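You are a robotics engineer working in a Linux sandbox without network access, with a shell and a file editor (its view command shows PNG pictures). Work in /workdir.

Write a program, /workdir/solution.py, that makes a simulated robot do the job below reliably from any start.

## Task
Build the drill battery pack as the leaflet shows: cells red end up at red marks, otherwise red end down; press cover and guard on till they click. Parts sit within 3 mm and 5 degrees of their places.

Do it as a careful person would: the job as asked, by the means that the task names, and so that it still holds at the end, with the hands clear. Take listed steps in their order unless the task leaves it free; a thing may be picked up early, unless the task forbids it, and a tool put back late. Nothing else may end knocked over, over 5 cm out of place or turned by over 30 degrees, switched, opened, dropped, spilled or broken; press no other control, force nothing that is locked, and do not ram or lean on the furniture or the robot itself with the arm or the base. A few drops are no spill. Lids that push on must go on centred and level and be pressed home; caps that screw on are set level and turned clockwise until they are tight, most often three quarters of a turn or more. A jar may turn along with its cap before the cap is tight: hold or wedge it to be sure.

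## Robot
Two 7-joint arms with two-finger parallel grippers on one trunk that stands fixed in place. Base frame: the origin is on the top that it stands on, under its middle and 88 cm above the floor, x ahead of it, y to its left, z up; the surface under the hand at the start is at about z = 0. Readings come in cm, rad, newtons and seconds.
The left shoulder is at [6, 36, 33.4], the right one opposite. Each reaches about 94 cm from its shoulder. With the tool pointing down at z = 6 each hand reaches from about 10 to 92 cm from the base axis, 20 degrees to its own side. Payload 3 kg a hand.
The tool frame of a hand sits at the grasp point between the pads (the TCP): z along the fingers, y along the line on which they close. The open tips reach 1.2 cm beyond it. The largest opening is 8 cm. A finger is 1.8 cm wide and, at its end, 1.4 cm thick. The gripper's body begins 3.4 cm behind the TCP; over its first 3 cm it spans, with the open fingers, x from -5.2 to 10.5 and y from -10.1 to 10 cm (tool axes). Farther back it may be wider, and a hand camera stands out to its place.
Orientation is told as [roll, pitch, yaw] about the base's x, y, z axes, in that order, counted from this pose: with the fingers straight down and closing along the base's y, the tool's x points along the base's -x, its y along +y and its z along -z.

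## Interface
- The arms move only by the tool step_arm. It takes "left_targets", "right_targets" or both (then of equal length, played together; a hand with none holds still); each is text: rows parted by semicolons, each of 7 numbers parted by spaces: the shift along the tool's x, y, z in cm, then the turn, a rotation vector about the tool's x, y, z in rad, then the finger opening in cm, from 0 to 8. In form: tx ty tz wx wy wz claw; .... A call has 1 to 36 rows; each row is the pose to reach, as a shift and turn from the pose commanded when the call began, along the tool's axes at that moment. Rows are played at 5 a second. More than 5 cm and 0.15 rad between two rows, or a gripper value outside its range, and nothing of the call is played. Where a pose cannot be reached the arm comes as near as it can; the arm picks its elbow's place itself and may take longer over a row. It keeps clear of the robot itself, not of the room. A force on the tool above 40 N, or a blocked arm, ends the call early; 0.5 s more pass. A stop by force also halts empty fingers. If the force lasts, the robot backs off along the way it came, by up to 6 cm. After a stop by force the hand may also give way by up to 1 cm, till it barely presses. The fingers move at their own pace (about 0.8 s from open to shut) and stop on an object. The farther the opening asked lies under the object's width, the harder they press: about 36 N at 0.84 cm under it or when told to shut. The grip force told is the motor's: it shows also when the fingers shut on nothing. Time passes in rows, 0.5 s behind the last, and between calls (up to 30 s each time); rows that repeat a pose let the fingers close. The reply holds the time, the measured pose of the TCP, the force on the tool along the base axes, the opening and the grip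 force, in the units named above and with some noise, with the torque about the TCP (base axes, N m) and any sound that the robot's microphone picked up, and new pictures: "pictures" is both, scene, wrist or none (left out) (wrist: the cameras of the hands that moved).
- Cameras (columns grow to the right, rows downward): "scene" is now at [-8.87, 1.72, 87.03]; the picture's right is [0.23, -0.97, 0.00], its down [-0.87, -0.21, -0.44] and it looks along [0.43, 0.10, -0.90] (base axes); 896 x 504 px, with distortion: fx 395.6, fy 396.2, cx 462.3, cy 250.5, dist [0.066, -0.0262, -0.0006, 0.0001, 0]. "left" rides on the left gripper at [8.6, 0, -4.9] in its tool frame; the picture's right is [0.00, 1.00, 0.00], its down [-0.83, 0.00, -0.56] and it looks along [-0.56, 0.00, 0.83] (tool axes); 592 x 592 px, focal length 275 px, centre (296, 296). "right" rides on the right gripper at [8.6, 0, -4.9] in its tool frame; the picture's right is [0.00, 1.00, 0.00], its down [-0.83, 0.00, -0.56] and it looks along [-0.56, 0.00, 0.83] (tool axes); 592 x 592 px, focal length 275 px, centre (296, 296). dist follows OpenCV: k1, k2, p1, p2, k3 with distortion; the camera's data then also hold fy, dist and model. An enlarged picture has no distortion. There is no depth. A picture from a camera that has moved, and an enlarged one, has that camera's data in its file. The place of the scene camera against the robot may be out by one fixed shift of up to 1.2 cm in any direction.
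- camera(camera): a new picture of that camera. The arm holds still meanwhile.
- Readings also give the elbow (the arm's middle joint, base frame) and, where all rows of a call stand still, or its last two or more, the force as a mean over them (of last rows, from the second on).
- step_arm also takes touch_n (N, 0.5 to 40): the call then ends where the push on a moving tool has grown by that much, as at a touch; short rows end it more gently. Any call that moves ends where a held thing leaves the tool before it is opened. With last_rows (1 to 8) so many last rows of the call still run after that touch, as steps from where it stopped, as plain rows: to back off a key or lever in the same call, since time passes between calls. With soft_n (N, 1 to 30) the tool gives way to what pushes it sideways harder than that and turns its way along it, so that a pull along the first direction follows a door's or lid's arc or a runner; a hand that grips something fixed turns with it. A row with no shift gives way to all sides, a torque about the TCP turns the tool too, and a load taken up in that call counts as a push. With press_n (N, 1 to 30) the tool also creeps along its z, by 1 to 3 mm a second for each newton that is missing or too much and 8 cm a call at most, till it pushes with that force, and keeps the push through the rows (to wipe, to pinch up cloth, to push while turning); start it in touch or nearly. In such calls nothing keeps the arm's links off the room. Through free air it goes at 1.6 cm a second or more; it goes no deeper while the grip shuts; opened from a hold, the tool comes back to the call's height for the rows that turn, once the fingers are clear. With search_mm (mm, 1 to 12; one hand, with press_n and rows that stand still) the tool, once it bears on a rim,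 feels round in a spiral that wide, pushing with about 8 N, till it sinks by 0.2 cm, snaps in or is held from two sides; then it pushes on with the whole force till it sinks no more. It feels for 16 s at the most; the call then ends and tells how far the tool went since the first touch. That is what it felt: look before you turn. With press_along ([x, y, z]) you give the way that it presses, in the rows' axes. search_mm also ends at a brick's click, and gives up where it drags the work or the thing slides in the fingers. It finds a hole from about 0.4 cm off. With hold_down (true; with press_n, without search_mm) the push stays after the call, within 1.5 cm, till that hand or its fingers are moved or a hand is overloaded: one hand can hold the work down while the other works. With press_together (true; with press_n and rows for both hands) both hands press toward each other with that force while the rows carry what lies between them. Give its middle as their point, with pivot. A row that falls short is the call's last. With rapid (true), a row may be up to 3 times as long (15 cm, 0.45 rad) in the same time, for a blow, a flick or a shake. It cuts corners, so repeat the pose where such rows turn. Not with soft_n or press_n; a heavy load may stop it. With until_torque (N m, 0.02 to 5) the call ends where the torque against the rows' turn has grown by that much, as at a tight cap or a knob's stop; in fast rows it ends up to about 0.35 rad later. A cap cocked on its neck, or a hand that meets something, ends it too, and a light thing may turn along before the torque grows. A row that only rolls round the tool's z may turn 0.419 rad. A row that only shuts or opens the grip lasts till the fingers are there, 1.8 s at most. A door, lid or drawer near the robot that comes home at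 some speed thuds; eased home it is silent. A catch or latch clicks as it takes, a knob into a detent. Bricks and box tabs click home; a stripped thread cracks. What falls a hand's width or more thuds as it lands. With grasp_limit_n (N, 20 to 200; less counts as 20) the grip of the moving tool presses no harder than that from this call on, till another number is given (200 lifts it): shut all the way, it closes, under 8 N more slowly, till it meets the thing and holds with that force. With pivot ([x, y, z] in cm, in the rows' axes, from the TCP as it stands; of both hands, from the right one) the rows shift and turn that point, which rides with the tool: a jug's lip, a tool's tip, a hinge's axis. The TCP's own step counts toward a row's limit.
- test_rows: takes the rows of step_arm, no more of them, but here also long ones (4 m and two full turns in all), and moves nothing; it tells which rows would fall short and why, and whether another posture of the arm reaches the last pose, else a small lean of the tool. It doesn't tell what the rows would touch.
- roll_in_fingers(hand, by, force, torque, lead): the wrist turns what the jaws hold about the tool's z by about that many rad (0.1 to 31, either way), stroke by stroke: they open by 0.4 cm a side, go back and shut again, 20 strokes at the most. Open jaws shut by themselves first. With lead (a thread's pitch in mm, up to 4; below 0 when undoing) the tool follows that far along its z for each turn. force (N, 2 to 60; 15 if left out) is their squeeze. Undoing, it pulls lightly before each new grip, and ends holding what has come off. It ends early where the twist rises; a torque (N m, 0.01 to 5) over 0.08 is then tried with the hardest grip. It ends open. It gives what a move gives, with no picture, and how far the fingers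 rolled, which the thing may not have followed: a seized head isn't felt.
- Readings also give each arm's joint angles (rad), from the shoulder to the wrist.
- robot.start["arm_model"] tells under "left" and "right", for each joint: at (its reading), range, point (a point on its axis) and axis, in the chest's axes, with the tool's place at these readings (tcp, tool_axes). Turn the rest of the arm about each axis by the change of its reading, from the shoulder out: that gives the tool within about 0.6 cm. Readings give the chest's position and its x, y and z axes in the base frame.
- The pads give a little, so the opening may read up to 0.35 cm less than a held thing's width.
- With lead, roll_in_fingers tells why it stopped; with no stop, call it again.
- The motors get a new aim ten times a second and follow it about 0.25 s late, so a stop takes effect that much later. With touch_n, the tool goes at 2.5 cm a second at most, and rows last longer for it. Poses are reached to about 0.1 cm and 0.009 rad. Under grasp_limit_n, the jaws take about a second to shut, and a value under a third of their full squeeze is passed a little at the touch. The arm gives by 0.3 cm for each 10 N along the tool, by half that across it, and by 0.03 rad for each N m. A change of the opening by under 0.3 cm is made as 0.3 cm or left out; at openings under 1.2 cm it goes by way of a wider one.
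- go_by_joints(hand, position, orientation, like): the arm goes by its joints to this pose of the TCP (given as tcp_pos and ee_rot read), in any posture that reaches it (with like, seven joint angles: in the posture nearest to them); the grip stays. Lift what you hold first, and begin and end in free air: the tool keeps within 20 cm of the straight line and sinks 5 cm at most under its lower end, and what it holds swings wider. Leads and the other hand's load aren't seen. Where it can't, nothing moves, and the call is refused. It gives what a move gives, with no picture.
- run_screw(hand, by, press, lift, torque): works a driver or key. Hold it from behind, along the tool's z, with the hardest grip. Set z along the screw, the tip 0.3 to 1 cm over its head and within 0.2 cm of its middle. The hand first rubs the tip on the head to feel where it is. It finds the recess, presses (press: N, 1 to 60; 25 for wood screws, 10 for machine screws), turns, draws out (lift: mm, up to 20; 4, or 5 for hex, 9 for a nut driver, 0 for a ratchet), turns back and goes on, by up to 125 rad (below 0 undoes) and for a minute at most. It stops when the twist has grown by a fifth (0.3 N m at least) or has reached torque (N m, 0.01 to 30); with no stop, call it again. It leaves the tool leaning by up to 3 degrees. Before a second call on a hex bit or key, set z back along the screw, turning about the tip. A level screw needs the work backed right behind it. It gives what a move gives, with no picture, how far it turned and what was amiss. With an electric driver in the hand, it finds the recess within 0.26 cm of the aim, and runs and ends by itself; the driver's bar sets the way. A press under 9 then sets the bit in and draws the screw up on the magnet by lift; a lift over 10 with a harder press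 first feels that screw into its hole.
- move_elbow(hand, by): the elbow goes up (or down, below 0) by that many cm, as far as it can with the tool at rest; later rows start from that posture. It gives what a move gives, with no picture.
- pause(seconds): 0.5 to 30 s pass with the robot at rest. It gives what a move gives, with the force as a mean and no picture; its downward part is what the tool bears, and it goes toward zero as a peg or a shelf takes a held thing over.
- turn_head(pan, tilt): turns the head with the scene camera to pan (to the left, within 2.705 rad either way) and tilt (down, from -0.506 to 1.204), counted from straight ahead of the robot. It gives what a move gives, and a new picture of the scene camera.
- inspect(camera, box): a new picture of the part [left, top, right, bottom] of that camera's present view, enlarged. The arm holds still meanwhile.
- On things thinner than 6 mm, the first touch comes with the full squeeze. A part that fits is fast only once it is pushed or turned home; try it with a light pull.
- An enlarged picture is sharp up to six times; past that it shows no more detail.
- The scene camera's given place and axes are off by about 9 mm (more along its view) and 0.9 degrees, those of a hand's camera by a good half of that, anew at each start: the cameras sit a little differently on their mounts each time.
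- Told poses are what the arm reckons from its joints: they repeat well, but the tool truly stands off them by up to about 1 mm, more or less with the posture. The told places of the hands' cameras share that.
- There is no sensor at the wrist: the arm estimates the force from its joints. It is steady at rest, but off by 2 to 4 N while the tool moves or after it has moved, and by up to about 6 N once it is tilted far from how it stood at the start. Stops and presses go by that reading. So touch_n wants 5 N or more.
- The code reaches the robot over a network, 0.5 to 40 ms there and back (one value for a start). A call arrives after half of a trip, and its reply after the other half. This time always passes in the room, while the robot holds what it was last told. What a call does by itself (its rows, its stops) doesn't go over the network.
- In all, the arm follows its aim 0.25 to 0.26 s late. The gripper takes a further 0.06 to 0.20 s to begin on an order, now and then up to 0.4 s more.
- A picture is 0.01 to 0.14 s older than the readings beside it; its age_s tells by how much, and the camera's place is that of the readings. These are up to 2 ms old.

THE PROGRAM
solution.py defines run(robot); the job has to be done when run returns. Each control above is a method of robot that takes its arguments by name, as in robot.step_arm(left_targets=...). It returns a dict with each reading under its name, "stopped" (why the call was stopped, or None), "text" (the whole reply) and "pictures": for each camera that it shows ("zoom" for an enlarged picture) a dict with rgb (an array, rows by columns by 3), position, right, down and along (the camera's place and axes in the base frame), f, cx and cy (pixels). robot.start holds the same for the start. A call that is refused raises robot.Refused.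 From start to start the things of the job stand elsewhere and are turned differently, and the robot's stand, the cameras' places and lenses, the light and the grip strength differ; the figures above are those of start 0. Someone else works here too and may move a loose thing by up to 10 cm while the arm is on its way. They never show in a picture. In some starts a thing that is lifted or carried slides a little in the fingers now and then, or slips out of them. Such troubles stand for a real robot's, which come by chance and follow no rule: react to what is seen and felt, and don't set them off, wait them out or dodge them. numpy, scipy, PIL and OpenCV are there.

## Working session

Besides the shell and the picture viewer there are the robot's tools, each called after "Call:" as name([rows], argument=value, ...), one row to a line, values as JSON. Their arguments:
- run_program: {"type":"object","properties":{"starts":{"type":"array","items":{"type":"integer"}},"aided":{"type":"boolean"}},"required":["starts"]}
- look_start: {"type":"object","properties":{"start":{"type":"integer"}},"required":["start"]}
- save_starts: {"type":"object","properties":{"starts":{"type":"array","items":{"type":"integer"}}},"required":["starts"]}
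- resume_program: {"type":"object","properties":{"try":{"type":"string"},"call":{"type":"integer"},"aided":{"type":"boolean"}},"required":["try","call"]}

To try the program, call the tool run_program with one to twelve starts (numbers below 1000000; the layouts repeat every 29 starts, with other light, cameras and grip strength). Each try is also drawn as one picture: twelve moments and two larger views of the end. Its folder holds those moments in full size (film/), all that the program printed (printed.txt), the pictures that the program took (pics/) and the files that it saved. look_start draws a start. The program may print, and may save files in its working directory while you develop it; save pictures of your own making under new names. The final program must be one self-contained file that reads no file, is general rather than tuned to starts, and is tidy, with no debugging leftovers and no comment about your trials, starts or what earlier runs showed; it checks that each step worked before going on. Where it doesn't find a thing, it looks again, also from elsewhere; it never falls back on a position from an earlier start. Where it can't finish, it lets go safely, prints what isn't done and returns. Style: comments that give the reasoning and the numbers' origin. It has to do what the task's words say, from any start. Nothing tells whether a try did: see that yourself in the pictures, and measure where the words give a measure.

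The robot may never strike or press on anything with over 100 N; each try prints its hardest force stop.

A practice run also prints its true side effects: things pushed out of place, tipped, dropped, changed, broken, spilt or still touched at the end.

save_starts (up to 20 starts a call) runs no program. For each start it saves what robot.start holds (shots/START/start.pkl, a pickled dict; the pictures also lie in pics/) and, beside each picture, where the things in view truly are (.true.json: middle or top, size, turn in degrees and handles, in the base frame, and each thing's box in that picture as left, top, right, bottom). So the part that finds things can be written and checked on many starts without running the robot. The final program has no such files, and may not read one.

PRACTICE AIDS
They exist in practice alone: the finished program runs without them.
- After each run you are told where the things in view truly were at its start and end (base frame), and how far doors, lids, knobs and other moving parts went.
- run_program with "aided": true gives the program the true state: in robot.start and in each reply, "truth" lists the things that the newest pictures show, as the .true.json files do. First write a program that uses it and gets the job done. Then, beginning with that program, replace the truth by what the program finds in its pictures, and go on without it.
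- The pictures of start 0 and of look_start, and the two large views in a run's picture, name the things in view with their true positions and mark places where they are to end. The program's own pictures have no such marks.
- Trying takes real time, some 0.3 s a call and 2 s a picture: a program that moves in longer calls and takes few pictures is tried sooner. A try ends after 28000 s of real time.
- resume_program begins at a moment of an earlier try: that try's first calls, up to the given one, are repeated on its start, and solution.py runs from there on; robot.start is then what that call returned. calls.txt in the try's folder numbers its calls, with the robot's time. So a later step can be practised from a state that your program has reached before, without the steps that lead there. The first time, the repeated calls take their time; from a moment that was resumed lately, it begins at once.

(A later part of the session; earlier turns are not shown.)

```bash
cd /workdir && cat src/a_base.py src/b_view.py
```

```text
"""Build the drill battery pack: back row, front row, link plate, cover, guard.

Lengths are in cm and angles in rad; a pose is a 4 x 4 matrix in the base frame.
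All measuring is done with the hand cameras, which are first calibrated on the case.
"""
from collections import namedtuple
from copy import copy
from functools import lru_cache
from itertools import product

import cv2
import numpy as np
from scipy import ndimage
from scipy.optimize import least_squares
from scipy.spatial import cKDTree
from scipy.spatial.transform import Rotation

PI = np.pi

# Sizes of the parts, measured by fitting outlines to calibrated pictures. "Half" sizes run from
# the middle. A part's frame lies in the middle of its underside, with x along its length and
# pointing to the end with the tower. The case's frame lies in its top face, the cell's in its
# middle with z pointing to the red end.
BOARD_TOP = 0.9                     # the job board's thickness; the bench is z = 0
CASE_TOP, CASE_HALF = 3.3, (8.2, 3.8)
PITCH, ROW, POCKET_HALF = 2.64, 2.07, 1.17
MARK_HALF = (1.14, 0.863)           # a red and a white mark together
PIN_X, PIN_TOP = 7.1, 3.3
CELL_R, CELL_HALF, BEVEL = 1.1, 2.15, 0.1
BAND, CONTACT_R = 1.29, (0.88, 0.45)  # where the red starts; the contacts on the green and the red end
PLATE_HALF, PLATE_THICK = (7.7, 3.4), 0.3
TOWER_X, TOWER_HALF, TOWER_TOP = 2.6, (1.3, 1.1), 4.5
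COVER_HALF, COVER_TOP = (8.55, 4.15), 5.0
CHIMNEY_HALF, CHIMNEY_BORE, CHIMNEY_TOP = (1.7, 1.5), (1.4, 1.2), 7.2
GUARD_HALF, GUARD_TOP = (1.7, 1.5), 1.5

# Each part as upright prisms: middle (x), half size, corner radius, bottom, top, colour.
SHAPES = {
    'cell': [(0, (CELL_R, CELL_R), CELL_R, -CELL_HALF, CELL_HALF, 'cell')],
    'plate': [(0, PLATE_HALF, 0.43, 0, PLATE_THICK, 'blue'), (TOWER_X, TOWER_HALF, 0.05, PLATE_THICK, TOWER_TOP, 'dark')],
    'cover': [(0, COVER_HALF, 0.52, 0, COVER_TOP, 'red'), (TOWER_X, CHIMNEY_HALF, 0.05, COVER_TOP, CHIMNEY_TOP, 'red')],
    'guard': [(0, GUARD_HALF, 0.28, 0, GUARD_TOP, 'yellow')],
    'case': [(0, (8.5, 4.1), 0.4, -2.4, -1.1, 'dark'), (0, CASE_HALF, 0.4, -1.1, 0, 'dark')]
            + [(x, (0.3, 0.3), 0.3, 0, PIN_TOP, 'dark') for x in (-PIN_X, PIN_X)],
}
# The wooden fittings in the case's frame: x range, y range and top above the bench.
BOARD = ((-34.5, 34.5), (-7.1, 15.2), BOARD_TOP)
TRAY = ((-33.8, -9.0), (2.6, 12.8), 1.6)
JIG = ((-9.9, 9.9), (-5.4, 5.4), 2.1)

# The hand, from the robot's data sheet.
TIP = 1.2                           # the fingertips reach this far beyond the TCP
DOWN = np.diag([-1.0, 1.0, -1.0])   # the tool's axes at roll, pitch, yaw = 0
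CAMERA_PLACE = np.array([8.6, 0.0, -4.9])
CAMERA_AXES = Rotation.from_matrix([[0, -0.8267, -0.5627], [1, 0, 0], [0, -0.5627, 0.8267]]).as_matrix()


class Trouble(Exception):
    """A step did not work out; the text says which."""


# ---------------------------------------------------------------- geometry

def pose(place=(0, 0, 0), axes=np.eye(3)):
    result = np.eye(4)
    result[:3, :3], result[:3, 3] = axes, place
    return result


def shift(x=0.0, y=0.0, z=0.0):
    return pose((x, y, z))


def turn(x=0.0, y=0.0, z=0.0):
    return pose(axes=Rotation.from_rotvec([x, y, z]).as_matrix())


def step(six):
    """The pose made of a shift and a rotation vector."""
    return pose(six[:3], cv2.Rodrigues(np.array(six[3:6], float))[0])


def between(start, end):
    """The shift and rotation vector from one pose to another, along the first one's axes."""
    change = inverse(start) @ end
    return np.r_[change[:3, 3], Rotation.from_matrix(change[:3, :3]).as_rotvec()]


def inverse(frame):
    return pose(-frame[:3, :3].T @ frame[:3, 3], frame[:3, :3].T)


def apply(frame, points):
    return np.asarray(points, float) @ frame[:3, :3].T + frame[:3, 3]


def apply_all(frames, points):
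    return points @ frames[:, :3, :3].transpose(0, 2, 1) + frames[:, None, :3, 3]


def unit(vector):
    return vector / np.maximum(np.linalg.norm(vector, axis=-1, keepdims=True), 1e-9)


def length(vector):
    return float(np.linalg.norm(vector))


def heading(frame):
    return float(np.arctan2(frame[1, 0], frame[0, 0]))


def tool_pose(place, yaw=0.0, pitch=0.0):
    return shift(*place) @ turn(z=yaw) @ turn(y=pitch) @ pose(axes=DOWN)


def at_height(frame, z):
    return shift(z=z - frame[2, 3]) @ frame


def block(xs, ys, zs, gap=0.6):
    """Points that fill the box with these ranges, no farther apart than gap."""
    axes = [np.linspace(low, high, int(np.ceil(abs(high - low) / gap)) + 1) for low, high in (xs, ys, zs)]
    return np.stack(np.meshgrid(*axes, indexing='ij'), -1).reshape(-1, 3)


# ---------------------------------------------------------------- pictures

def ramp(value, low, high):
    return np.clip((value - low) / (high - low), 0, 1)


def tint(rgb, name):
    """How much white-balanced pixels show a colour, from 0 to 1. Ratios keep shadows out of it."""
    r, g, b = rgb[..., 0] + 6, rgb[..., 1] + 6, rgb[..., 2] + 6     # the 6 damps noise in the dark
    if name == 'green':
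        return ramp(g / np.maximum(r, b), 1.08, 1.28)
    if name == 'red':
        return ramp((r - g) / r - 2 * np.maximum(g - b, 0) / r, 0.1, 0.26)
    if name == 'blue':
        return ramp(b / np.maximum(r, 0.9 * g), 1.12, 1.35)
    if name == 'yellow':
        return ramp(g / b, 1.65, 2.05) * ramp(g / r, 0.66, 0.74) * ramp(r / g, 0.92, 1.0)
    if name == 'grey':
        return ramp(np.ptp(rgb, axis=-1) / g, 0.3, 0.2)
    if name == 'cell':
        return np.maximum(tint(rgb, 'green'), tint(rgb, 'red'))
    if name == 'dark':
        return ramp(np.maximum(np.maximum(r, g), b), 100, 70)
    raise ValueError(name)


def finger_blocks(opening):
    """Corners of the pads and of the slanting links behind them, in the tool frame."""
    pad = [(x, y, z) for x in (-0.9, 0.9) for y in (-0.1, 1.4) for z in (-0.9, TIP)]
    link = [(x, y, z) for x in (-1.0, 1.0) for y, z in ((0.8, -0.9), (1.5, 0.0), (1.2, -3.6), (3.0, -2.4), (3.0, -3.6))]
    return [(np.array(part) + (0, opening / 2, 0)) * (1, side, 1) for part in (pad, link) for side in (1, -1)]


class View:
    """A hand camera's picture, with the pose of the tool that it was taken from."""

    def __init__(self, picture, tool, opening, camera):
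        self.raw = picture['rgb']
        self.focal = float(picture['f'])
        self.centre = np.array([picture['cx'], picture['cy']]) - 0.5    # arrays count from a pixel's middle
        self.tool, self.opening, self.camera = tool, opening, camera
        self.cache = {}

    @property
    def frame(self):
        return self.tool @ self.camera.mount

    def pixels(self, local):
        return local[..., :2] / np.maximum(local[..., 2:], 0.3) * self.focal + self.centre

    def project(self, points):
        return self.pixels(apply(inverse(self.frame), points))

    def colours(self, pixels):
        if 'rgb' not in self.cache:
            self.cache['rgb'] = self.raw.astype(np.float32)
        return sample(self.cache['rgb'], pixels) * self.camera.balance

    def layer(self, name):
        if name not in self.cache:
            layer = tint(self.raw * self.camera.balance, name)
            if name == 'cell':                          # its grey contacts lie within its colours
                layer = np.maximum(layer, ndimage.binary_fill_holes(cv2.dilate(layer, np.ones((3, 3))) > 0.2)
                                   & (cv2.erode(layer, np.ones((3, 3))) < 0.2) & (self.layer('grey') > 0.5))
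            self.cache[name] = np.float32(layer)
        return self.cache[name]

    def hue(self):
        """The logarithms of red to green and of green to blue."""
        if 'hue' not in self.cache:
            self.cache['hue'] = -np.diff(np.log(cv2.blur(self.raw * self.camera.balance, (2, 2)) + 6), axis=2)
        return self.cache['hue']

    def region(self, points):
        """1 within the picture of the points' convex hull."""
        mask = np.zeros(self.raw.shape[:2], np.uint8)
        local = apply(inverse(self.frame), points)
        if (local[:, 2] > 0.5).any():
            cv2.fillConvexPoly(mask, cv2.convexHull(np.int32(self.pixels(local[local[:, 2] > 0.5]).round())), 1)
        return mask

    def to_grid(self, image, corner, grain, shape, z):
        """The picture laid onto a level grid at height z, with rows along x and columns along y."""
        lens = np.array([[self.focal, 0, self.centre[0]], [0, self.focal, self.centre[1]], [0, 0, 1]])
        grid = np.array([[0, grain, corner[0]], [grain, 0, corner[1]], [0, 0, z], [0, 0, 1]])
        mode = cv2.INTER_NEAREST if image.dtype == np.uint8 else cv2.INTER_LINEAR
        return cv2.warpPerspective(image, lens @ inverse(self.frame)[:3] @ grid, shape[::-1], flags=cv2.WARP_INVERSE_MAP + mode)

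    def open_part(self):
        """1 where the picture is not covered by the hand's own fingers or body."""
        if 'open' not in self.cache:
            body = block((-2.2, 2.2), (-10, 10), (-3.6, -3.4), 20)
            mask = np.float32(sum(self.region(apply(self.tool, part)) for part in finger_blocks(self.opening) + [body]) == 0)
            self.cache['open'] = cv2.erode(mask, np.ones((5, 5)), borderValue=0)
        return self.cache['open']

    def shows(self, pixels):
        return sample(self.open_part(), pixels) > 0.99


def sample(image, pixels):
    """The image's values at pixel places of any shape; zero outside it."""
    flat = pixels.reshape(-1, 2).astype(np.float32)
    width = 4096                                        # OpenCV's maps must stay under 32767 a side
    padded = np.zeros((-(-max(len(flat), 1) // width) * width, 2), np.float32)
    padded[:len(flat)] = flat
    values = cv2.remap(image, padded.reshape(-1, width, 2), None, cv2.INTER_LINEAR)
    return values.reshape((-1,) + image.shape[2:])[:len(flat)].reshape(pixels.shape[:-1] + image.shape[2:])


class Camera:
    """What is learnt about one hand camera: its pose on the tool and its white balance."""

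    def __init__(self):
        self.mount = pose(CAMERA_PLACE, CAMERA_AXES)
        self.balance = np.ones(3, np.float32)


# ---------------------------------------------------------------- outlines and their fit
# An outline is a list of (points, tangents, colour). Seen from the camera, the named colour lies
# to the left of the tangent. 'dark' and 'light' ask for a step in brightness instead.

def rounded_box(middle, half, radius, z, colour, gap=0.4):
    """The rim of a level rounded rectangle, counter-clockwise from above."""
    points, tangents = [], []
    for quarter in range(4):
        a, b = half if quarter % 2 == 0 else half[::-1]
        along = np.linspace(-1, 1, int(2 * (b - radius) / gap) + 3)[1:-1] * (b - radius)
        arc = np.linspace(0, PI / 2, int(1.6 * radius / gap + 0.5) + 2)[1:-1]
        side = np.r_[np.c_[np.full(len(along), a), along],
                     np.c_[a - radius + radius * np.cos(arc), b - radius + radius * np.sin(arc)]]
        direction = np.r_[np.tile([0, 1], (len(along), 1)), np.c_[-np.sin(arc), np.cos(arc)]]
        spin = turn(z=quarter * PI / 2)[:2, :2].T
        points.append(side @ spin + middle)
        tangents.append(direction @ spin)
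    points, tangents = np.concatenate(points), np.concatenate(tangents)
    return np.c_[points, np.full(len(points), z)], np.c_[tangents, np.zeros(len(points))], colour


CASE_OUTLINE = ([rounded_box((k * PITCH, 0), MARK_HALF, 0, 0, 'light') for k in range(-2, 3)]
                + [rounded_box((k * PITCH, y), (POCKET_HALF,) * 2, 0.73, 0, 'dark')
                   for k in range(-2, 3) for y in (-ROW, ROW)]
                + [rounded_box((0, 0), CASE_HALF, 0.4, 0, 'any')])


def corner_points(prism):
    """Points on the rounded corners of a prism's plan."""
    x, half, radius = prism[:3]
    angles = np.arange(0.025, 2 * PI, 0.05)
    ring = np.c_[np.cos(angles), np.sin(angles)]
    return np.sign(ring) * np.subtract(half, radius) + radius * ring + (x, 0)


def hull_points(prism, frame):
    plan = corner_points(prism)[::4]
    return apply(frame, np.r_[np.c_[plan, np.full(len(plan), prism[3])], np.c_[plan, np.full(len(plan), prism[4])]])


def silhouette(prism, eye):
    """The edges of a prism between the faces that the eye sees and those that it does not."""
    x, half, radius, low, high, colour = prism
    points, tangents, _ = rounded_box((x, 0), half, radius, 0, colour, 0.25 if half[0] < 2 else 0.5)
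    facing = np.cross(eye - points, tangents)[:, 2] > 0
    pieces = [(points[facing != seen] + (0, 0, z), tangents[facing != seen] * (way if seen else -way), colour)
              for z, seen, way in ((high, eye[2] > high, 1), (low, eye[2] < low, -1))]
    if facing.any() and high - low > 1:
        plan, heights = corner_points(prism), np.arange(low + 0.25, high - 0.2, 0.25)
        bearing = np.angle(((plan - eye[:2]) @ (1, 1j)) / (x - eye[:2] @ (1, 1j)))
        for spot, way in ((plan[bearing.argmin()], 1), (plan[bearing.argmax()], -1)):
            pieces.append((np.c_[np.tile(spot, (len(heights), 1)), heights], np.tile((0, 0, way), (len(heights), 1)), colour))
    return pieces


def cell_outline(eye, focal):
    """A cell's bevelled silhouette, the edge of its red band and the contact on the end in view."""
    pieces = silhouette(SHAPES['cell'][0], eye)
    for points, tangents, _ in pieces[:2]:              # of the bevel's two circles the outer one shows
        normals = np.cross(tangents, eye - points)
        narrow = abs(normals[:, 2]) > np.linalg.norm(normals[:, :2], axis=1)
        points *= np.where(narrow[:, None], (1 - BEVEL / CELL_R, 1 - BEVEL / CELL_R, 1), (1, 1, 1 - BEVEL / CELL_HALF))
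    points, tangents, _ = rounded_box((0, 0), (CELL_R,) * 2, CELL_R, BAND, 'red', 0.25)
    near = np.cross(unit(eye - points), tangents)[:, 2] > 0.15
    pieces.append((points[near], tangents[near], 'red'))
    end = np.sign(eye[2])
    radius = CONTACT_R[int(end > 0)]
    if (CELL_R - radius) * focal / length(eye) < 3.5:   # so thin a ring round the contact is a blur
        del pieces[int(end < 0)]
    elif abs(eye[2]) - CELL_HALF > 0.3 * length(eye):
        points, tangents, _ = rounded_box((0, 0), (radius,) * 2, radius, end * CELL_HALF, 'cell', 0.25)
        pieces.append((points, -end * tangents, 'cell'))
    return pieces


def outline_of(kind, eye, focal):
    """A part's outline for an eye at this place in the part's frame."""
    if kind == 'case':
        return CASE_OUTLINE
    if kind == 'cell':
        return cell_outline(eye, focal)
    pieces = [piece for prism in SHAPES[kind] for piece in silhouette(prism, eye)]
    if kind == 'cover':
        pieces.append(rounded_box((TOWER_X, 0), CHIMNEY_BORE, 0, CHIMNEY_TOP, 'dark', 0.25))
    return pieces


def find_edges(view, frame, kind, reach, floor, coloured):
    """Looks for the edge of each outline point above the floor, within reach (cm) across it.

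    Returns the points in view, the edges' normals in the picture, the edges' places along those
    normals, and which of them were found.
    """
    to_camera = inverse(view.frame) @ frame
    outline = outline_of(kind, inverse(to_camera)[:3, 3], view.focal)
    points = np.concatenate([piece[0] for piece in outline])
    tangents = np.concatenate([piece[1] for piece in outline])
    names = np.concatenate([[piece[2]] * len(piece[0]) for piece in outline])
    local = apply(to_camera, points)
    spots = view.pixels(local)
    along = unit(view.pixels(apply(to_camera, points + 0.01 * tangents)) - spots)
    normals = along[:, ::-1] * (-1, 1)                  # these point away from the named colour
    keep = (local[:, 2] > 1) & (apply(frame, points)[:, 2] > floor)
    keep &= view.shows(spots + 3 * normals) & view.shows(spots - 3 * normals)
    points, names, spots, along, normals = points[keep], names[keep], spots[keep], along[keep], normals[keep]
    if not keep.any():
        return points, normals, np.zeros(0), np.zeros(0, bool)
    width = np.clip(reach * view.focal / np.median(local[keep, 2]), 2, 40)
    offsets = np.arange(-int(width) - 3, int(width) + 3.1, 0.5)
    across = spots[:, None] + normals[:, None] * offsets[:, None]
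    profile = sum(view.colours(across + k * along[:, None]) for k in (-1.5, 0, 1.5)) / 3
    # Steps are taken over 2 px; the colours on both sides are read 2.5 px from the edge.
    strength = np.linalg.norm(profile[:, 7:-3] - profile[:, 3:-7], axis=2)
    inner, outer, offsets = profile[:, :-10], profile[:, 10:], offsets[5:-5]
    fits = np.ones_like(strength)
    for name in set(names):
        rows = names == name
        if name in ('dark', 'light'):
            brighter = inner[rows].max(2) > outer[rows].max(2)
            fits[rows] = brighter == (name == 'light')
        elif name != 'any' and coloured:
            fits[rows] = tint(inner[rows], name) * (1 - 0.8 * tint(outer[rows], name))
    peak = (strength[:, 1:-1] >= strength[:, :-2]) & (strength[:, 1:-1] > strength[:, 2:])
    peak &= strength[:, 1:-1] > (5 if coloured else 15)     # without a colour to tell them, edges must stand out from the grain
    peak &= view.shows(across[:, 6:-6]) & (fits[:, 1:-1] > 0.12)
    merit = peak * np.sqrt(strength[:, 1:-1]) * fits[:, 1:-1] / (1 + (offsets[1:-1] / width) ** 2)
    best, each = merit.argmax(1) + 1, np.arange(len(points))
    before, top, after = (strength[each, best + k] for k in (-1, 0, 1))
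    fine = 0.25 * (before - after) / np.minimum(before - 2 * top + after, -1e-6)    # the parabola's crest
    return points, normals, (spots * normals).sum(1) + offsets[best] + fine, merit.max(1) > 0


def fit_part(views, kind, guess, spread, reaches=(0.5, 0.25, 0.12), axes=np.eye(3), floor=-9.0, coloured=True):
    """Moves a part from the guessed pose until its outline lies on the pictures' edges.

    spread tells how far it is expected from there: three shifts and three turns, along axes.
    Returns the pose and the share of the outline in view that has an edge within 0.06 cm or 1 px.
    """
    spread, x, hinge = np.asarray(spread, float), np.zeros(6), pose(guess[:3, 3], axes)
    part = inverse(hinge) @ guess
    for reach in reaches:
        edges, scale, total = [], [], 0
        for view in views:
            to_hinge = inverse(view.frame) @ hinge
            points, normals, places, found = find_edges(view, hinge @ step(x) @ part, kind, reach, floor, coloured)
            edges.append((view, to_hinge, apply(part, points[found]), normals[found], places[found]))
            scale.append(view.focal / apply(to_hinge @ step(x) @ part, points[found])[:, 2])
            total += len(points)
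        scale = np.concatenate(scale)
        if len(scale) < 12:
            return guess, 0.0

        def misses(x):
            move = step(x)
            return np.concatenate([(view.pixels(apply(to_hinge @ move, points)) * normals).sum(1) - places
                                   for view, to_hinge, points, normals, places in edges])

        slope = np.array([misses(x + 1e-4 * row) - misses(x) for row in np.eye(6)]).T / 1e-4
        for tolerance in (reach / 2, reach / 4, reach / 6, reach / 6):
            # Cauchy weights. Neighbouring points err together, so each counts as 1 px of noise.
            miss = misses(x)
            weight = 1 / (1 + (miss / np.maximum(tolerance * scale, 0.5)) ** 2)
            x = x - np.linalg.solve(slope.T * weight @ slope + np.diag(spread ** -2),
                                    slope.T * weight @ miss + x / spread ** 2)
    return hinge @ step(x) @ part, float((abs(misses(x)) < np.maximum(0.06 * scale, 1)).sum() / total)


def calibrate(camera, sightings):
    """Sets the camera's mount so that the sightings (view, case's pose in the camera's frame) agree.

    Returns the level case's pose and the typical disagreement that is left, in cm.
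    """
    nominal = pose(CAMERA_PLACE, CAMERA_AXES)
    first = sightings[0][0].tool @ nominal @ sightings[0][1]
    guess = shift(*first[:2, 3], CASE_TOP) @ turn(z=heading(first))
    spots = block((-6, 6), (-3, 3), (0, 0), 6)

    def misses(x):
        case, mount = guess @ step([*x[:3], 0, 0, x[3]]), nominal @ step(x[4:])
        return np.array([np.cross(unit(apply(seen, spots)), apply(inverse(view.tool @ mount) @ case, spots))
                         for view, seen in sightings])

    # The data sheet's mount errors are 5 mm and half a degree; the case's height is known well.
    # A good sighting is right to 0.03, and arcsinh keeps a bad one from counting for much more.
    spread = np.array([2, 2, 0.05, 0.2] + [0.6] * 3 + [0.01] * 3)
    x = least_squares(lambda x: np.r_[np.arcsinh(misses(x).ravel() / 0.03), x / spread], np.zeros(10), x_scale=spread).x
    camera.mount = nominal @ step(x[4:])
    for view, _ in sightings:
        view.cache.pop('open', None)
    return guess @ step([*x[:3], 0, 0, x[3]]), np.median(np.linalg.norm(misses(x), axis=2))


def find_case(view, around, span):
    """Matches the bright strip of marks on its dark block against the picture, laid flat."""
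    grain = 0.15
    ticks = np.arange(-span, span, grain)
    x, y = np.meshgrid(around[0] + ticks, around[1] + ticks, indexing='ij')
    spots = view.project(np.dstack([x, y, np.full_like(x, CASE_TOP)]))
    flat = np.where(view.shows(spots), np.sqrt(view.colours(spots).max(2)), 12).astype(np.float32)
    u, v = np.meshgrid(*[np.arange(-60, 61) * grain] * 2, indexing='ij')
    best = (0.0, None)
    for yaw in np.radians(np.arange(-135, -44, 3)):     # its label faces the robot, give or take
        a, b = u * np.cos(yaw) + v * np.sin(yaw), v * np.cos(yaw) - u * np.sin(yaw)
        face = (abs(a) < CASE_HALF[0] - 0.3) & (abs(b) < CASE_HALF[1] - 0.3)
        marks = (abs(a) < 2.5 * PITCH) & (abs(b) < MARK_HALF[1]) & (abs((a / PITCH + 0.5) % 1 - 0.5) < MARK_HALF[0] / PITCH)
        pattern = np.where(face, marks - marks[face].mean(), 0).astype(np.float32)
        mean, power = (cv2.filter2D(image, -1, np.float32(face / face.sum())) for image in (flat, flat ** 2))
        match = cv2.filter2D(flat, -1, pattern / length(pattern)) / np.sqrt(face.sum() * (power - mean ** 2 + 1))
        spot = np.unravel_index(match.argmax(), match.shape)
        if match[spot] > best[0]:
            best = (match[spot], shift(x[spot], y[spot], CASE_TOP) @ turn(z=yaw))
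    return best[1] if best[0] > 0.6 else None


def mark_colours(views, case):
    """The colour of each pocket's mark, by (column, row); read beside its printed sign."""
    colours = {}
    for column, row in product(range(-2, 3), (-1, 1)):
        spots = apply(case, [(column * PITCH + x, row * 0.43, 0) for x in (-0.8, -0.65, 0.65, 0.8)])
        seen = [view.colours(view.project(spots))[view.shows(view.project(spots))] for view in views]
        colours[column, row] = np.median(np.concatenate(seen), axis=0)
    return colours
```

```bash
cd /workdir && cat src/c_scene.py
```

```text
# ---------------------------------------------------------------- finding the parts

CORNER, EXTENT = np.array([4.0, -46.0]), np.array([60.0, 116.0])    # the stretch of bench that the arms work on
COUNTS = {'cover': 1, 'plate': 1, 'guard': 1, 'cell': 10}


class Part:
    def __init__(self, kind, frame):
        self.kind, self.frame = kind, frame

    @property
    def upright(self):
        return abs(self.frame[2, 2]) > 0.97


def probes(kind, grow):
    """A few rings of points round a part's main body, this far outside its walls."""
    _, half, radius, low, high, _ = SHAPES[kind][0]
    heights = np.linspace(low + 0.2 * (high - low), high - 0.1, 2 if high - low < 2 else 3)
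    return np.concatenate([rounded_box((0, 0), np.add(half, grow), max(radius + grow, 0), z, '', 0.6 * half[1])[0]
                           for z in heights])


def lays(kind):
    """The ways in which a part may rest, turned in steps; halfway up, they serve for bench and board."""
    if kind == 'cell':
        ways = [shift(z=CELL_HALF)] + [shift(z=CELL_R) @ turn(z=yaw) @ turn(y=PI / 2) for yaw in np.arange(0, PI, PI / 10)]
    else:
        ways = [turn(z=yaw) for yaw in (np.arange(0, PI / 2, PI / 10) if kind == 'guard' else np.arange(0, PI, PI / 30))]
    return [shift(z=BOARD_TOP / 2) @ way for way in ways]


def guesses(views, kind):
    """Poses, the best first, at which the part's inside has its colour in all views and its outside not."""
    grain, rise = 0.3, 0.45
    shape = tuple(int(n) for n in EXTENT / grain)
    colour, top = SHAPES[kind][0][5], SHAPES[kind][0][4] - SHAPES[kind][0][3] + BOARD_TOP
    images = [np.dstack([view.layer(colour) * view.open_part(), view.open_part()]) for view in views]
    sums = np.array([sum(view.to_grid(image, CORNER, grain, shape, z) for view, image in zip(views, images))
                     for z in np.arange(0, top + rise, rise)])
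    volume = sums[..., 0] / np.maximum(sums[..., 1], 2)     # one view alone proves nothing
    found = []
    for lay in lays(kind):
        middle = apply(lay, probes(kind, -0.3))[:, 2].mean()
        spots = np.argwhere(cv2.blur(volume[int(round(middle / rise))], (9, 9) if kind == 'plate' else (3, 3)) > 0.45)
        score = np.zeros(shape, np.float32)
        for grow, weight in ((-0.3, 1), (0.45, -0.6)):
            x, y, z = np.round(apply(lay, probes(kind, grow)) / (grain, grain, rise)).astype(int).T
            score[tuple(spots.T)] += weight * volume[np.clip(z, 0, len(volume) - 1), np.clip(spots[:, :1] + x, 0, shape[0] - 1),
                                                     np.clip(spots[:, 1:] + y, 0, shape[1] - 1)].mean(1)
        peaks = np.argwhere((score > 0.35) & (score == cv2.dilate(score, np.ones((7, 7)))))
        found += [(score[tuple(peak)], shift(*(CORNER + peak * grain)) @ lay) for peak in peaks]
    return [frame for _, frame in sorted(found, key=lambda each: -each[0])]


def shown(views, points, colour):
    """The share of these points that have the colour, in the views that hold them."""
    values = [sample(view.layer(colour), view.project(points))[view.shows(view.project(points))] for view in views]
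    return np.concatenate(values + [[0]]).mean()


def ring(radius, z):
    return rounded_box((0, 0), (radius, radius), radius, z, '')[0]


def redness(views, frame):
    """How red the end of a cell looks that its z points to."""
    return shown(views, apply(frame, ring(0.85, CELL_HALF - 0.3)), 'red')


def red_end_first(views, frame):
    """The cell's pose with z toward its red end. Of a standing cell only the upper end is sure to show."""
    other = frame @ turn(x=PI)
    return frame if redness(views, frame) > (0.4 if frame[2, 2] > 0.7 else redness(views, other)) else other


def bare_wood(view, on_board, bench, board):
    """Where a picture shows the bench or the board, given their hues.

    Shade, glare and warm sunlight only scale a hue: the bench's by 0.75 to 2.1. Paper stays under 0.7.
    """
    hue = view.hue()

    def like(reference, low, high):
        scale = hue @ reference / (reference @ reference)
        return (scale > low) & (scale < high) & (np.linalg.norm(hue - scale[..., None] * reference, axis=2) < 0.06)

    return like(bench, 0.72, 2.1) | on_board & like(board, 0.7, 1.22)


class Scene:
    """What is known of the bench: the case, the loose parts, and a height map of all other things."""

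    GRAIN = 0.15
    LEVELS = np.r_[0.25:10:0.25, 10:18.1:1]             # close together where the hand passes
    TALL = 33.0                                         # taken for what reaches the top level

    def __init__(self, case):
        self.case, self.parts = case, []
        self.packed = {}                                # the parts that are in the pack, by step
        self.shape = tuple(int(n) for n in EXTENT / self.GRAIN)
        self.places = CORNER + self.GRAIN * np.indices(self.shape).transpose(1, 2, 0)
        self.free = np.tile(self.inside(BOARD, self.places), (len(self.LEVELS), 1, 1))    # the board holds only the job
        self.hues, self.others = None, None

    def inside(self, fitting, places, margin=0.0):
        (x0, x1), (y0, y1), _ = fitting
        x, y = np.moveaxis((np.asarray(places)[..., :2] - self.case[:2, 3]) @ self.case[:2, :2], -1, 0)
        return (x > x0 - margin) & (x < x1 + margin) & (y > y0 - margin) & (y < y1 + margin)

    def settle(self, views, kind, guess):
        """Fits a part from a rough guess. Returns the pose and the share of its outline that was found.

        The guess may be turned by a half or a quarter. Lying level is preferred to leaning.
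        """
        views = [view for view in views if view.shows(view.project(guess[:3, 3]))]
        place, standing = guess[:3, 3], kind == 'cell' and abs(guess[2, 2]) > 0.7
        base = BOARD_TOP * self.inside(BOARD, place, 0.5)
        if kind != 'cell':
            levels = [shift(*place[:2], base) @ turn(z=heading(guess) + by) for by in (0, PI / 2 if kind == 'guard' else PI)]
        elif standing:
            levels = [red_end_first(views, shift(*place[:2], base + CELL_HALF))]
        else:
            along = turn(z=np.arctan2(guess[1, 2], guess[0, 2])) @ turn(y=PI / 2)
            levels = [red_end_first(views, shift(*place[:2], base + CELL_R) @ along)]
        floor = TRAY[2] + 0.3 if standing and self.inside(TRAY, place) else -9
        reaches = (0.7, 0.35, 0.2, 0.12)
        fits = [fit_part(views, kind, level, [0.5, 0.5, 0.03, 0.004, 0.004, 0.15], reaches, floor=floor) for level in levels]
        if not standing and max(share for _, share in fits) < 0.8:
            leans = [turn(x, y) for x, y in ((0.3, 0), (-0.3, 0), (0, 0.3), (0, -0.3))] if kind == 'guard' else [np.eye(4)]
            for level, lean in product(levels, leans):
                start = shift(*place[:2], level[2, 3] - base + BOARD_TOP / 2) @ lean @ pose(axes=level[:3, :3])
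                frame, share = fit_part(views, kind, start, [0.5, 0.5, 0.5, 0.15, 0.15, 0.15], reaches)
                fits.append((frame, share - 0.08))
        return max(fits, key=lambda fit: fit[1])

    def refit(self, view, part):
        """Fits a known part to one close view; what rests level keeps its height."""
        standing = part.kind == 'cell' and part.upright
        level = standing or abs(part.frame[2, 2] - (part.kind != 'cell')) < (0.03 if part.kind == 'cell' else 0.0002)
        floor = TRAY[2] + 0.3 if standing and self.inside(TRAY, part.frame[:3, 3]) else -9
        spread = [0.4, 0.4, 0.03, 0.004, 0.004, 0.1] if level else [0.4, 0.4, 0.12, 0.04, 0.04, 0.1]
        return fit_part([view], part.kind, part.frame, spread, (0.6, 0.3, 0.15, 0.1), floor=floor)

    def find(self, views, kind, count):
        """Adds up to count parts of this kind that the views show."""
        tried = [part.frame[:3, 3] for part in self.parts if part.kind == kind]
        for guess in guesses(views, kind):
            if count == 0 or len(tried) > 25:
                break
            if any(length(guess[:2, 3] - place[:2]) < 1.9 for place in tried):
                continue
            if self.inside(JIG, guess[:3, 3], -1):      # that is the pack itself
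                continue
            if kind == 'cell' and shown(views, apply(guess, probes(kind, -0.3)), 'green') < 0.04:
                continue
            frame, share = self.settle(views, kind, guess)
            tried.append(guess[:3, 3])
            if kind == 'cell' and frame[2, 2] > -0.7 and redness(views, frame) < 0.3:
                continue
            if share > (0.45 if kind == 'cell' else 0.55):  # wrong guesses score about 0.3, right ones 0.8
                self.parts.append(Part(kind, frame))
                count -= 1

    def carve(self, views):
        """Marks as free all the air that a camera has looked through, onto bare wood or a known part."""
        board = apply(at_height(self.case, BOARD_TOP), block(*BOARD[:2], (0, 0), 1))
        around = apply(at_height(self.case, 0), block(*np.add(BOARD[:2], (-6, 6)), (0, 0), 1))
        if self.hues is None:                           # most of the board, and of the strip round it, is bare
            self.hues = [np.median(np.concatenate([sample(view.hue(), view.project(spots))[view.shows(view.project(spots))]
                                                   for view in views]), axis=0)
                         for spots in (around[~self.inside(BOARD, around, 1)], board[~self.inside(TRAY, board)])]
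        for view in views:
            clear = bare_wood(view, view.region(board) > 0, *self.hues)
            for part in self.parts:
                for prism in SHAPES[part.kind]:
                    clear |= (view.region(hull_points(prism, part.frame)) > 0) & (view.layer(prism[5]) > 0.3)
            # The majority decides: specks and seams are no things, and blurred edges are no wood.
            clear = cv2.medianBlur(np.uint8(clear), 5) * np.uint8(view.open_part())
            for z, free in zip(self.LEVELS, self.free):
                free |= view.to_grid(clear, CORNER, self.GRAIN, self.shape, z) > 0
        tops = np.r_[self.TALL, self.LEVELS[:0:-1]]     # by the highest level that is filled, counted from above
        heights = np.where(self.free.all(0), 0, tops[np.argmin(self.free[::-1], axis=0)])
        # Nor are needles. What is left grows by one more grain, as blur lets each view carve a little too much.
        self.others = cv2.dilate(cv2.erode(np.float32(heights), np.ones((5, 5))), np.ones((7, 7)))


@lru_cache(maxsize=None)
def skin(kind, gap):
    """Points all over a part's faces, about gap apart."""
    rings = []
    for x, half, radius, low, high, _ in SHAPES[kind]:
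        walls = [(0, z) for z in np.linspace(low, high, int((high - low) / gap) + 2)]
        for inset, z in walls + list(product(np.arange(0, min(half), gap), (low, high))):
            rings.append(rounded_box((x, 0), np.subtract(half, inset), max(radius - inset, 0), z, '', gap)[0])
    return np.concatenate(rings)


def finger_points(opening):
    """Points on the pads and on the links that slant outward behind them, in the tool frame."""
    slant = block((-1, 1), (1.4, 1.4), (-3.4, -0.5), 0.7)
    slant[:, 1] -= 0.55 * (slant[:, 2] + 0.5)
    one = np.r_[block((-0.9, 0.9), (0, 1.4), (-0.9, TIP), 0.7), slant] + (0, opening / 2, 0)
    return np.r_[one, one * (1, -1, 1)]


# The rest of the hand, measured in the other hand's pictures and by touch: the body's underside
# and walls, the box on its back, the camera on its bracket, and the flange.
HAND_POINTS = np.concatenate(
    [block((-1.9, 1.9), (-10.1, 10.1), (-3.4, -3.4), 0.8)]
    + [block((x, x), (-10.1, 10.1), (z, z), 1.0) for half, z in ((2.4, -5), (3.2, -8), (3.2, -10)) for x in (-half, half)]
    + [block((-5.2, -2), (-1.6, 1.6), (-4.4, -4.4), 0.8), block((-5.2, -5.2), (-1.6, 1.6), (-8, -4.4), 0.8),
       apply(pose(CAMERA_PLACE, CAMERA_AXES), block((-1.05, 1.05), (-1.05, 1.05), (-2.9, -0.7), 0.8)),
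       block((3, 8), (0, 0), (-6, -6))]
    + [rounded_box((0, 0), (r, r), r, z, '', 1.5)[0] for r, z in ((4.5, -10.3), (8, -12.5), (8, -15))])


class Chart:
    """The heights of everything on the bench, widened by a few margins.

    Nothing counts as open underneath, so a pose that is clear can be reached straight from above.
    """

    MARGINS = (0.15, 0.3, 0.6, 1.2, 2.1)

    def __init__(self, scene, lifted=()):
        self.grain, heights = scene.GRAIN, scene.others.copy()
        for fitting in (BOARD, TRAY, JIG):
            heights = np.maximum(heights, np.float32(fitting[2] * scene.inside(fitting, scene.places)))
        self.shape = heights.shape
        for part in [Part('case', scene.case), *scene.packed.values(), *(part for part in scene.parts if part not in lifted)]:
            points = apply(part.frame, skin(part.kind, 0.1))
            np.maximum.at(heights.reshape(-1), self.index(points), np.float32(points[:, 2]))
        self.layers = []
        for more in np.diff(self.MARGINS, prepend=0):
            size = 2 * int(round(more / self.grain)) + 1
            heights = cv2.dilate(heights, cv2.getStructuringElement(cv2.MORPH_ELLIPSE, (size, size)))
            self.layers.append(heights.reshape(-1))

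    def index(self, points):
        cells = np.int32((points[..., :2] - CORNER) / self.grain + 0.5)
        return np.clip(cells[..., 0], 0, self.shape[0] - 1) * self.shape[1] + np.clip(cells[..., 1], 0, self.shape[1] - 1)

    def room(self, points, headroom=0.8):
        """How many of the margins each set of points keeps: sideways, and times headroom upward."""
        index = self.index(points)
        return sum((points[..., 2] - layer[index]).min(-1) > 0.1 + headroom * margin
                   for layer, margin in zip(self.layers, self.MARGINS))
```

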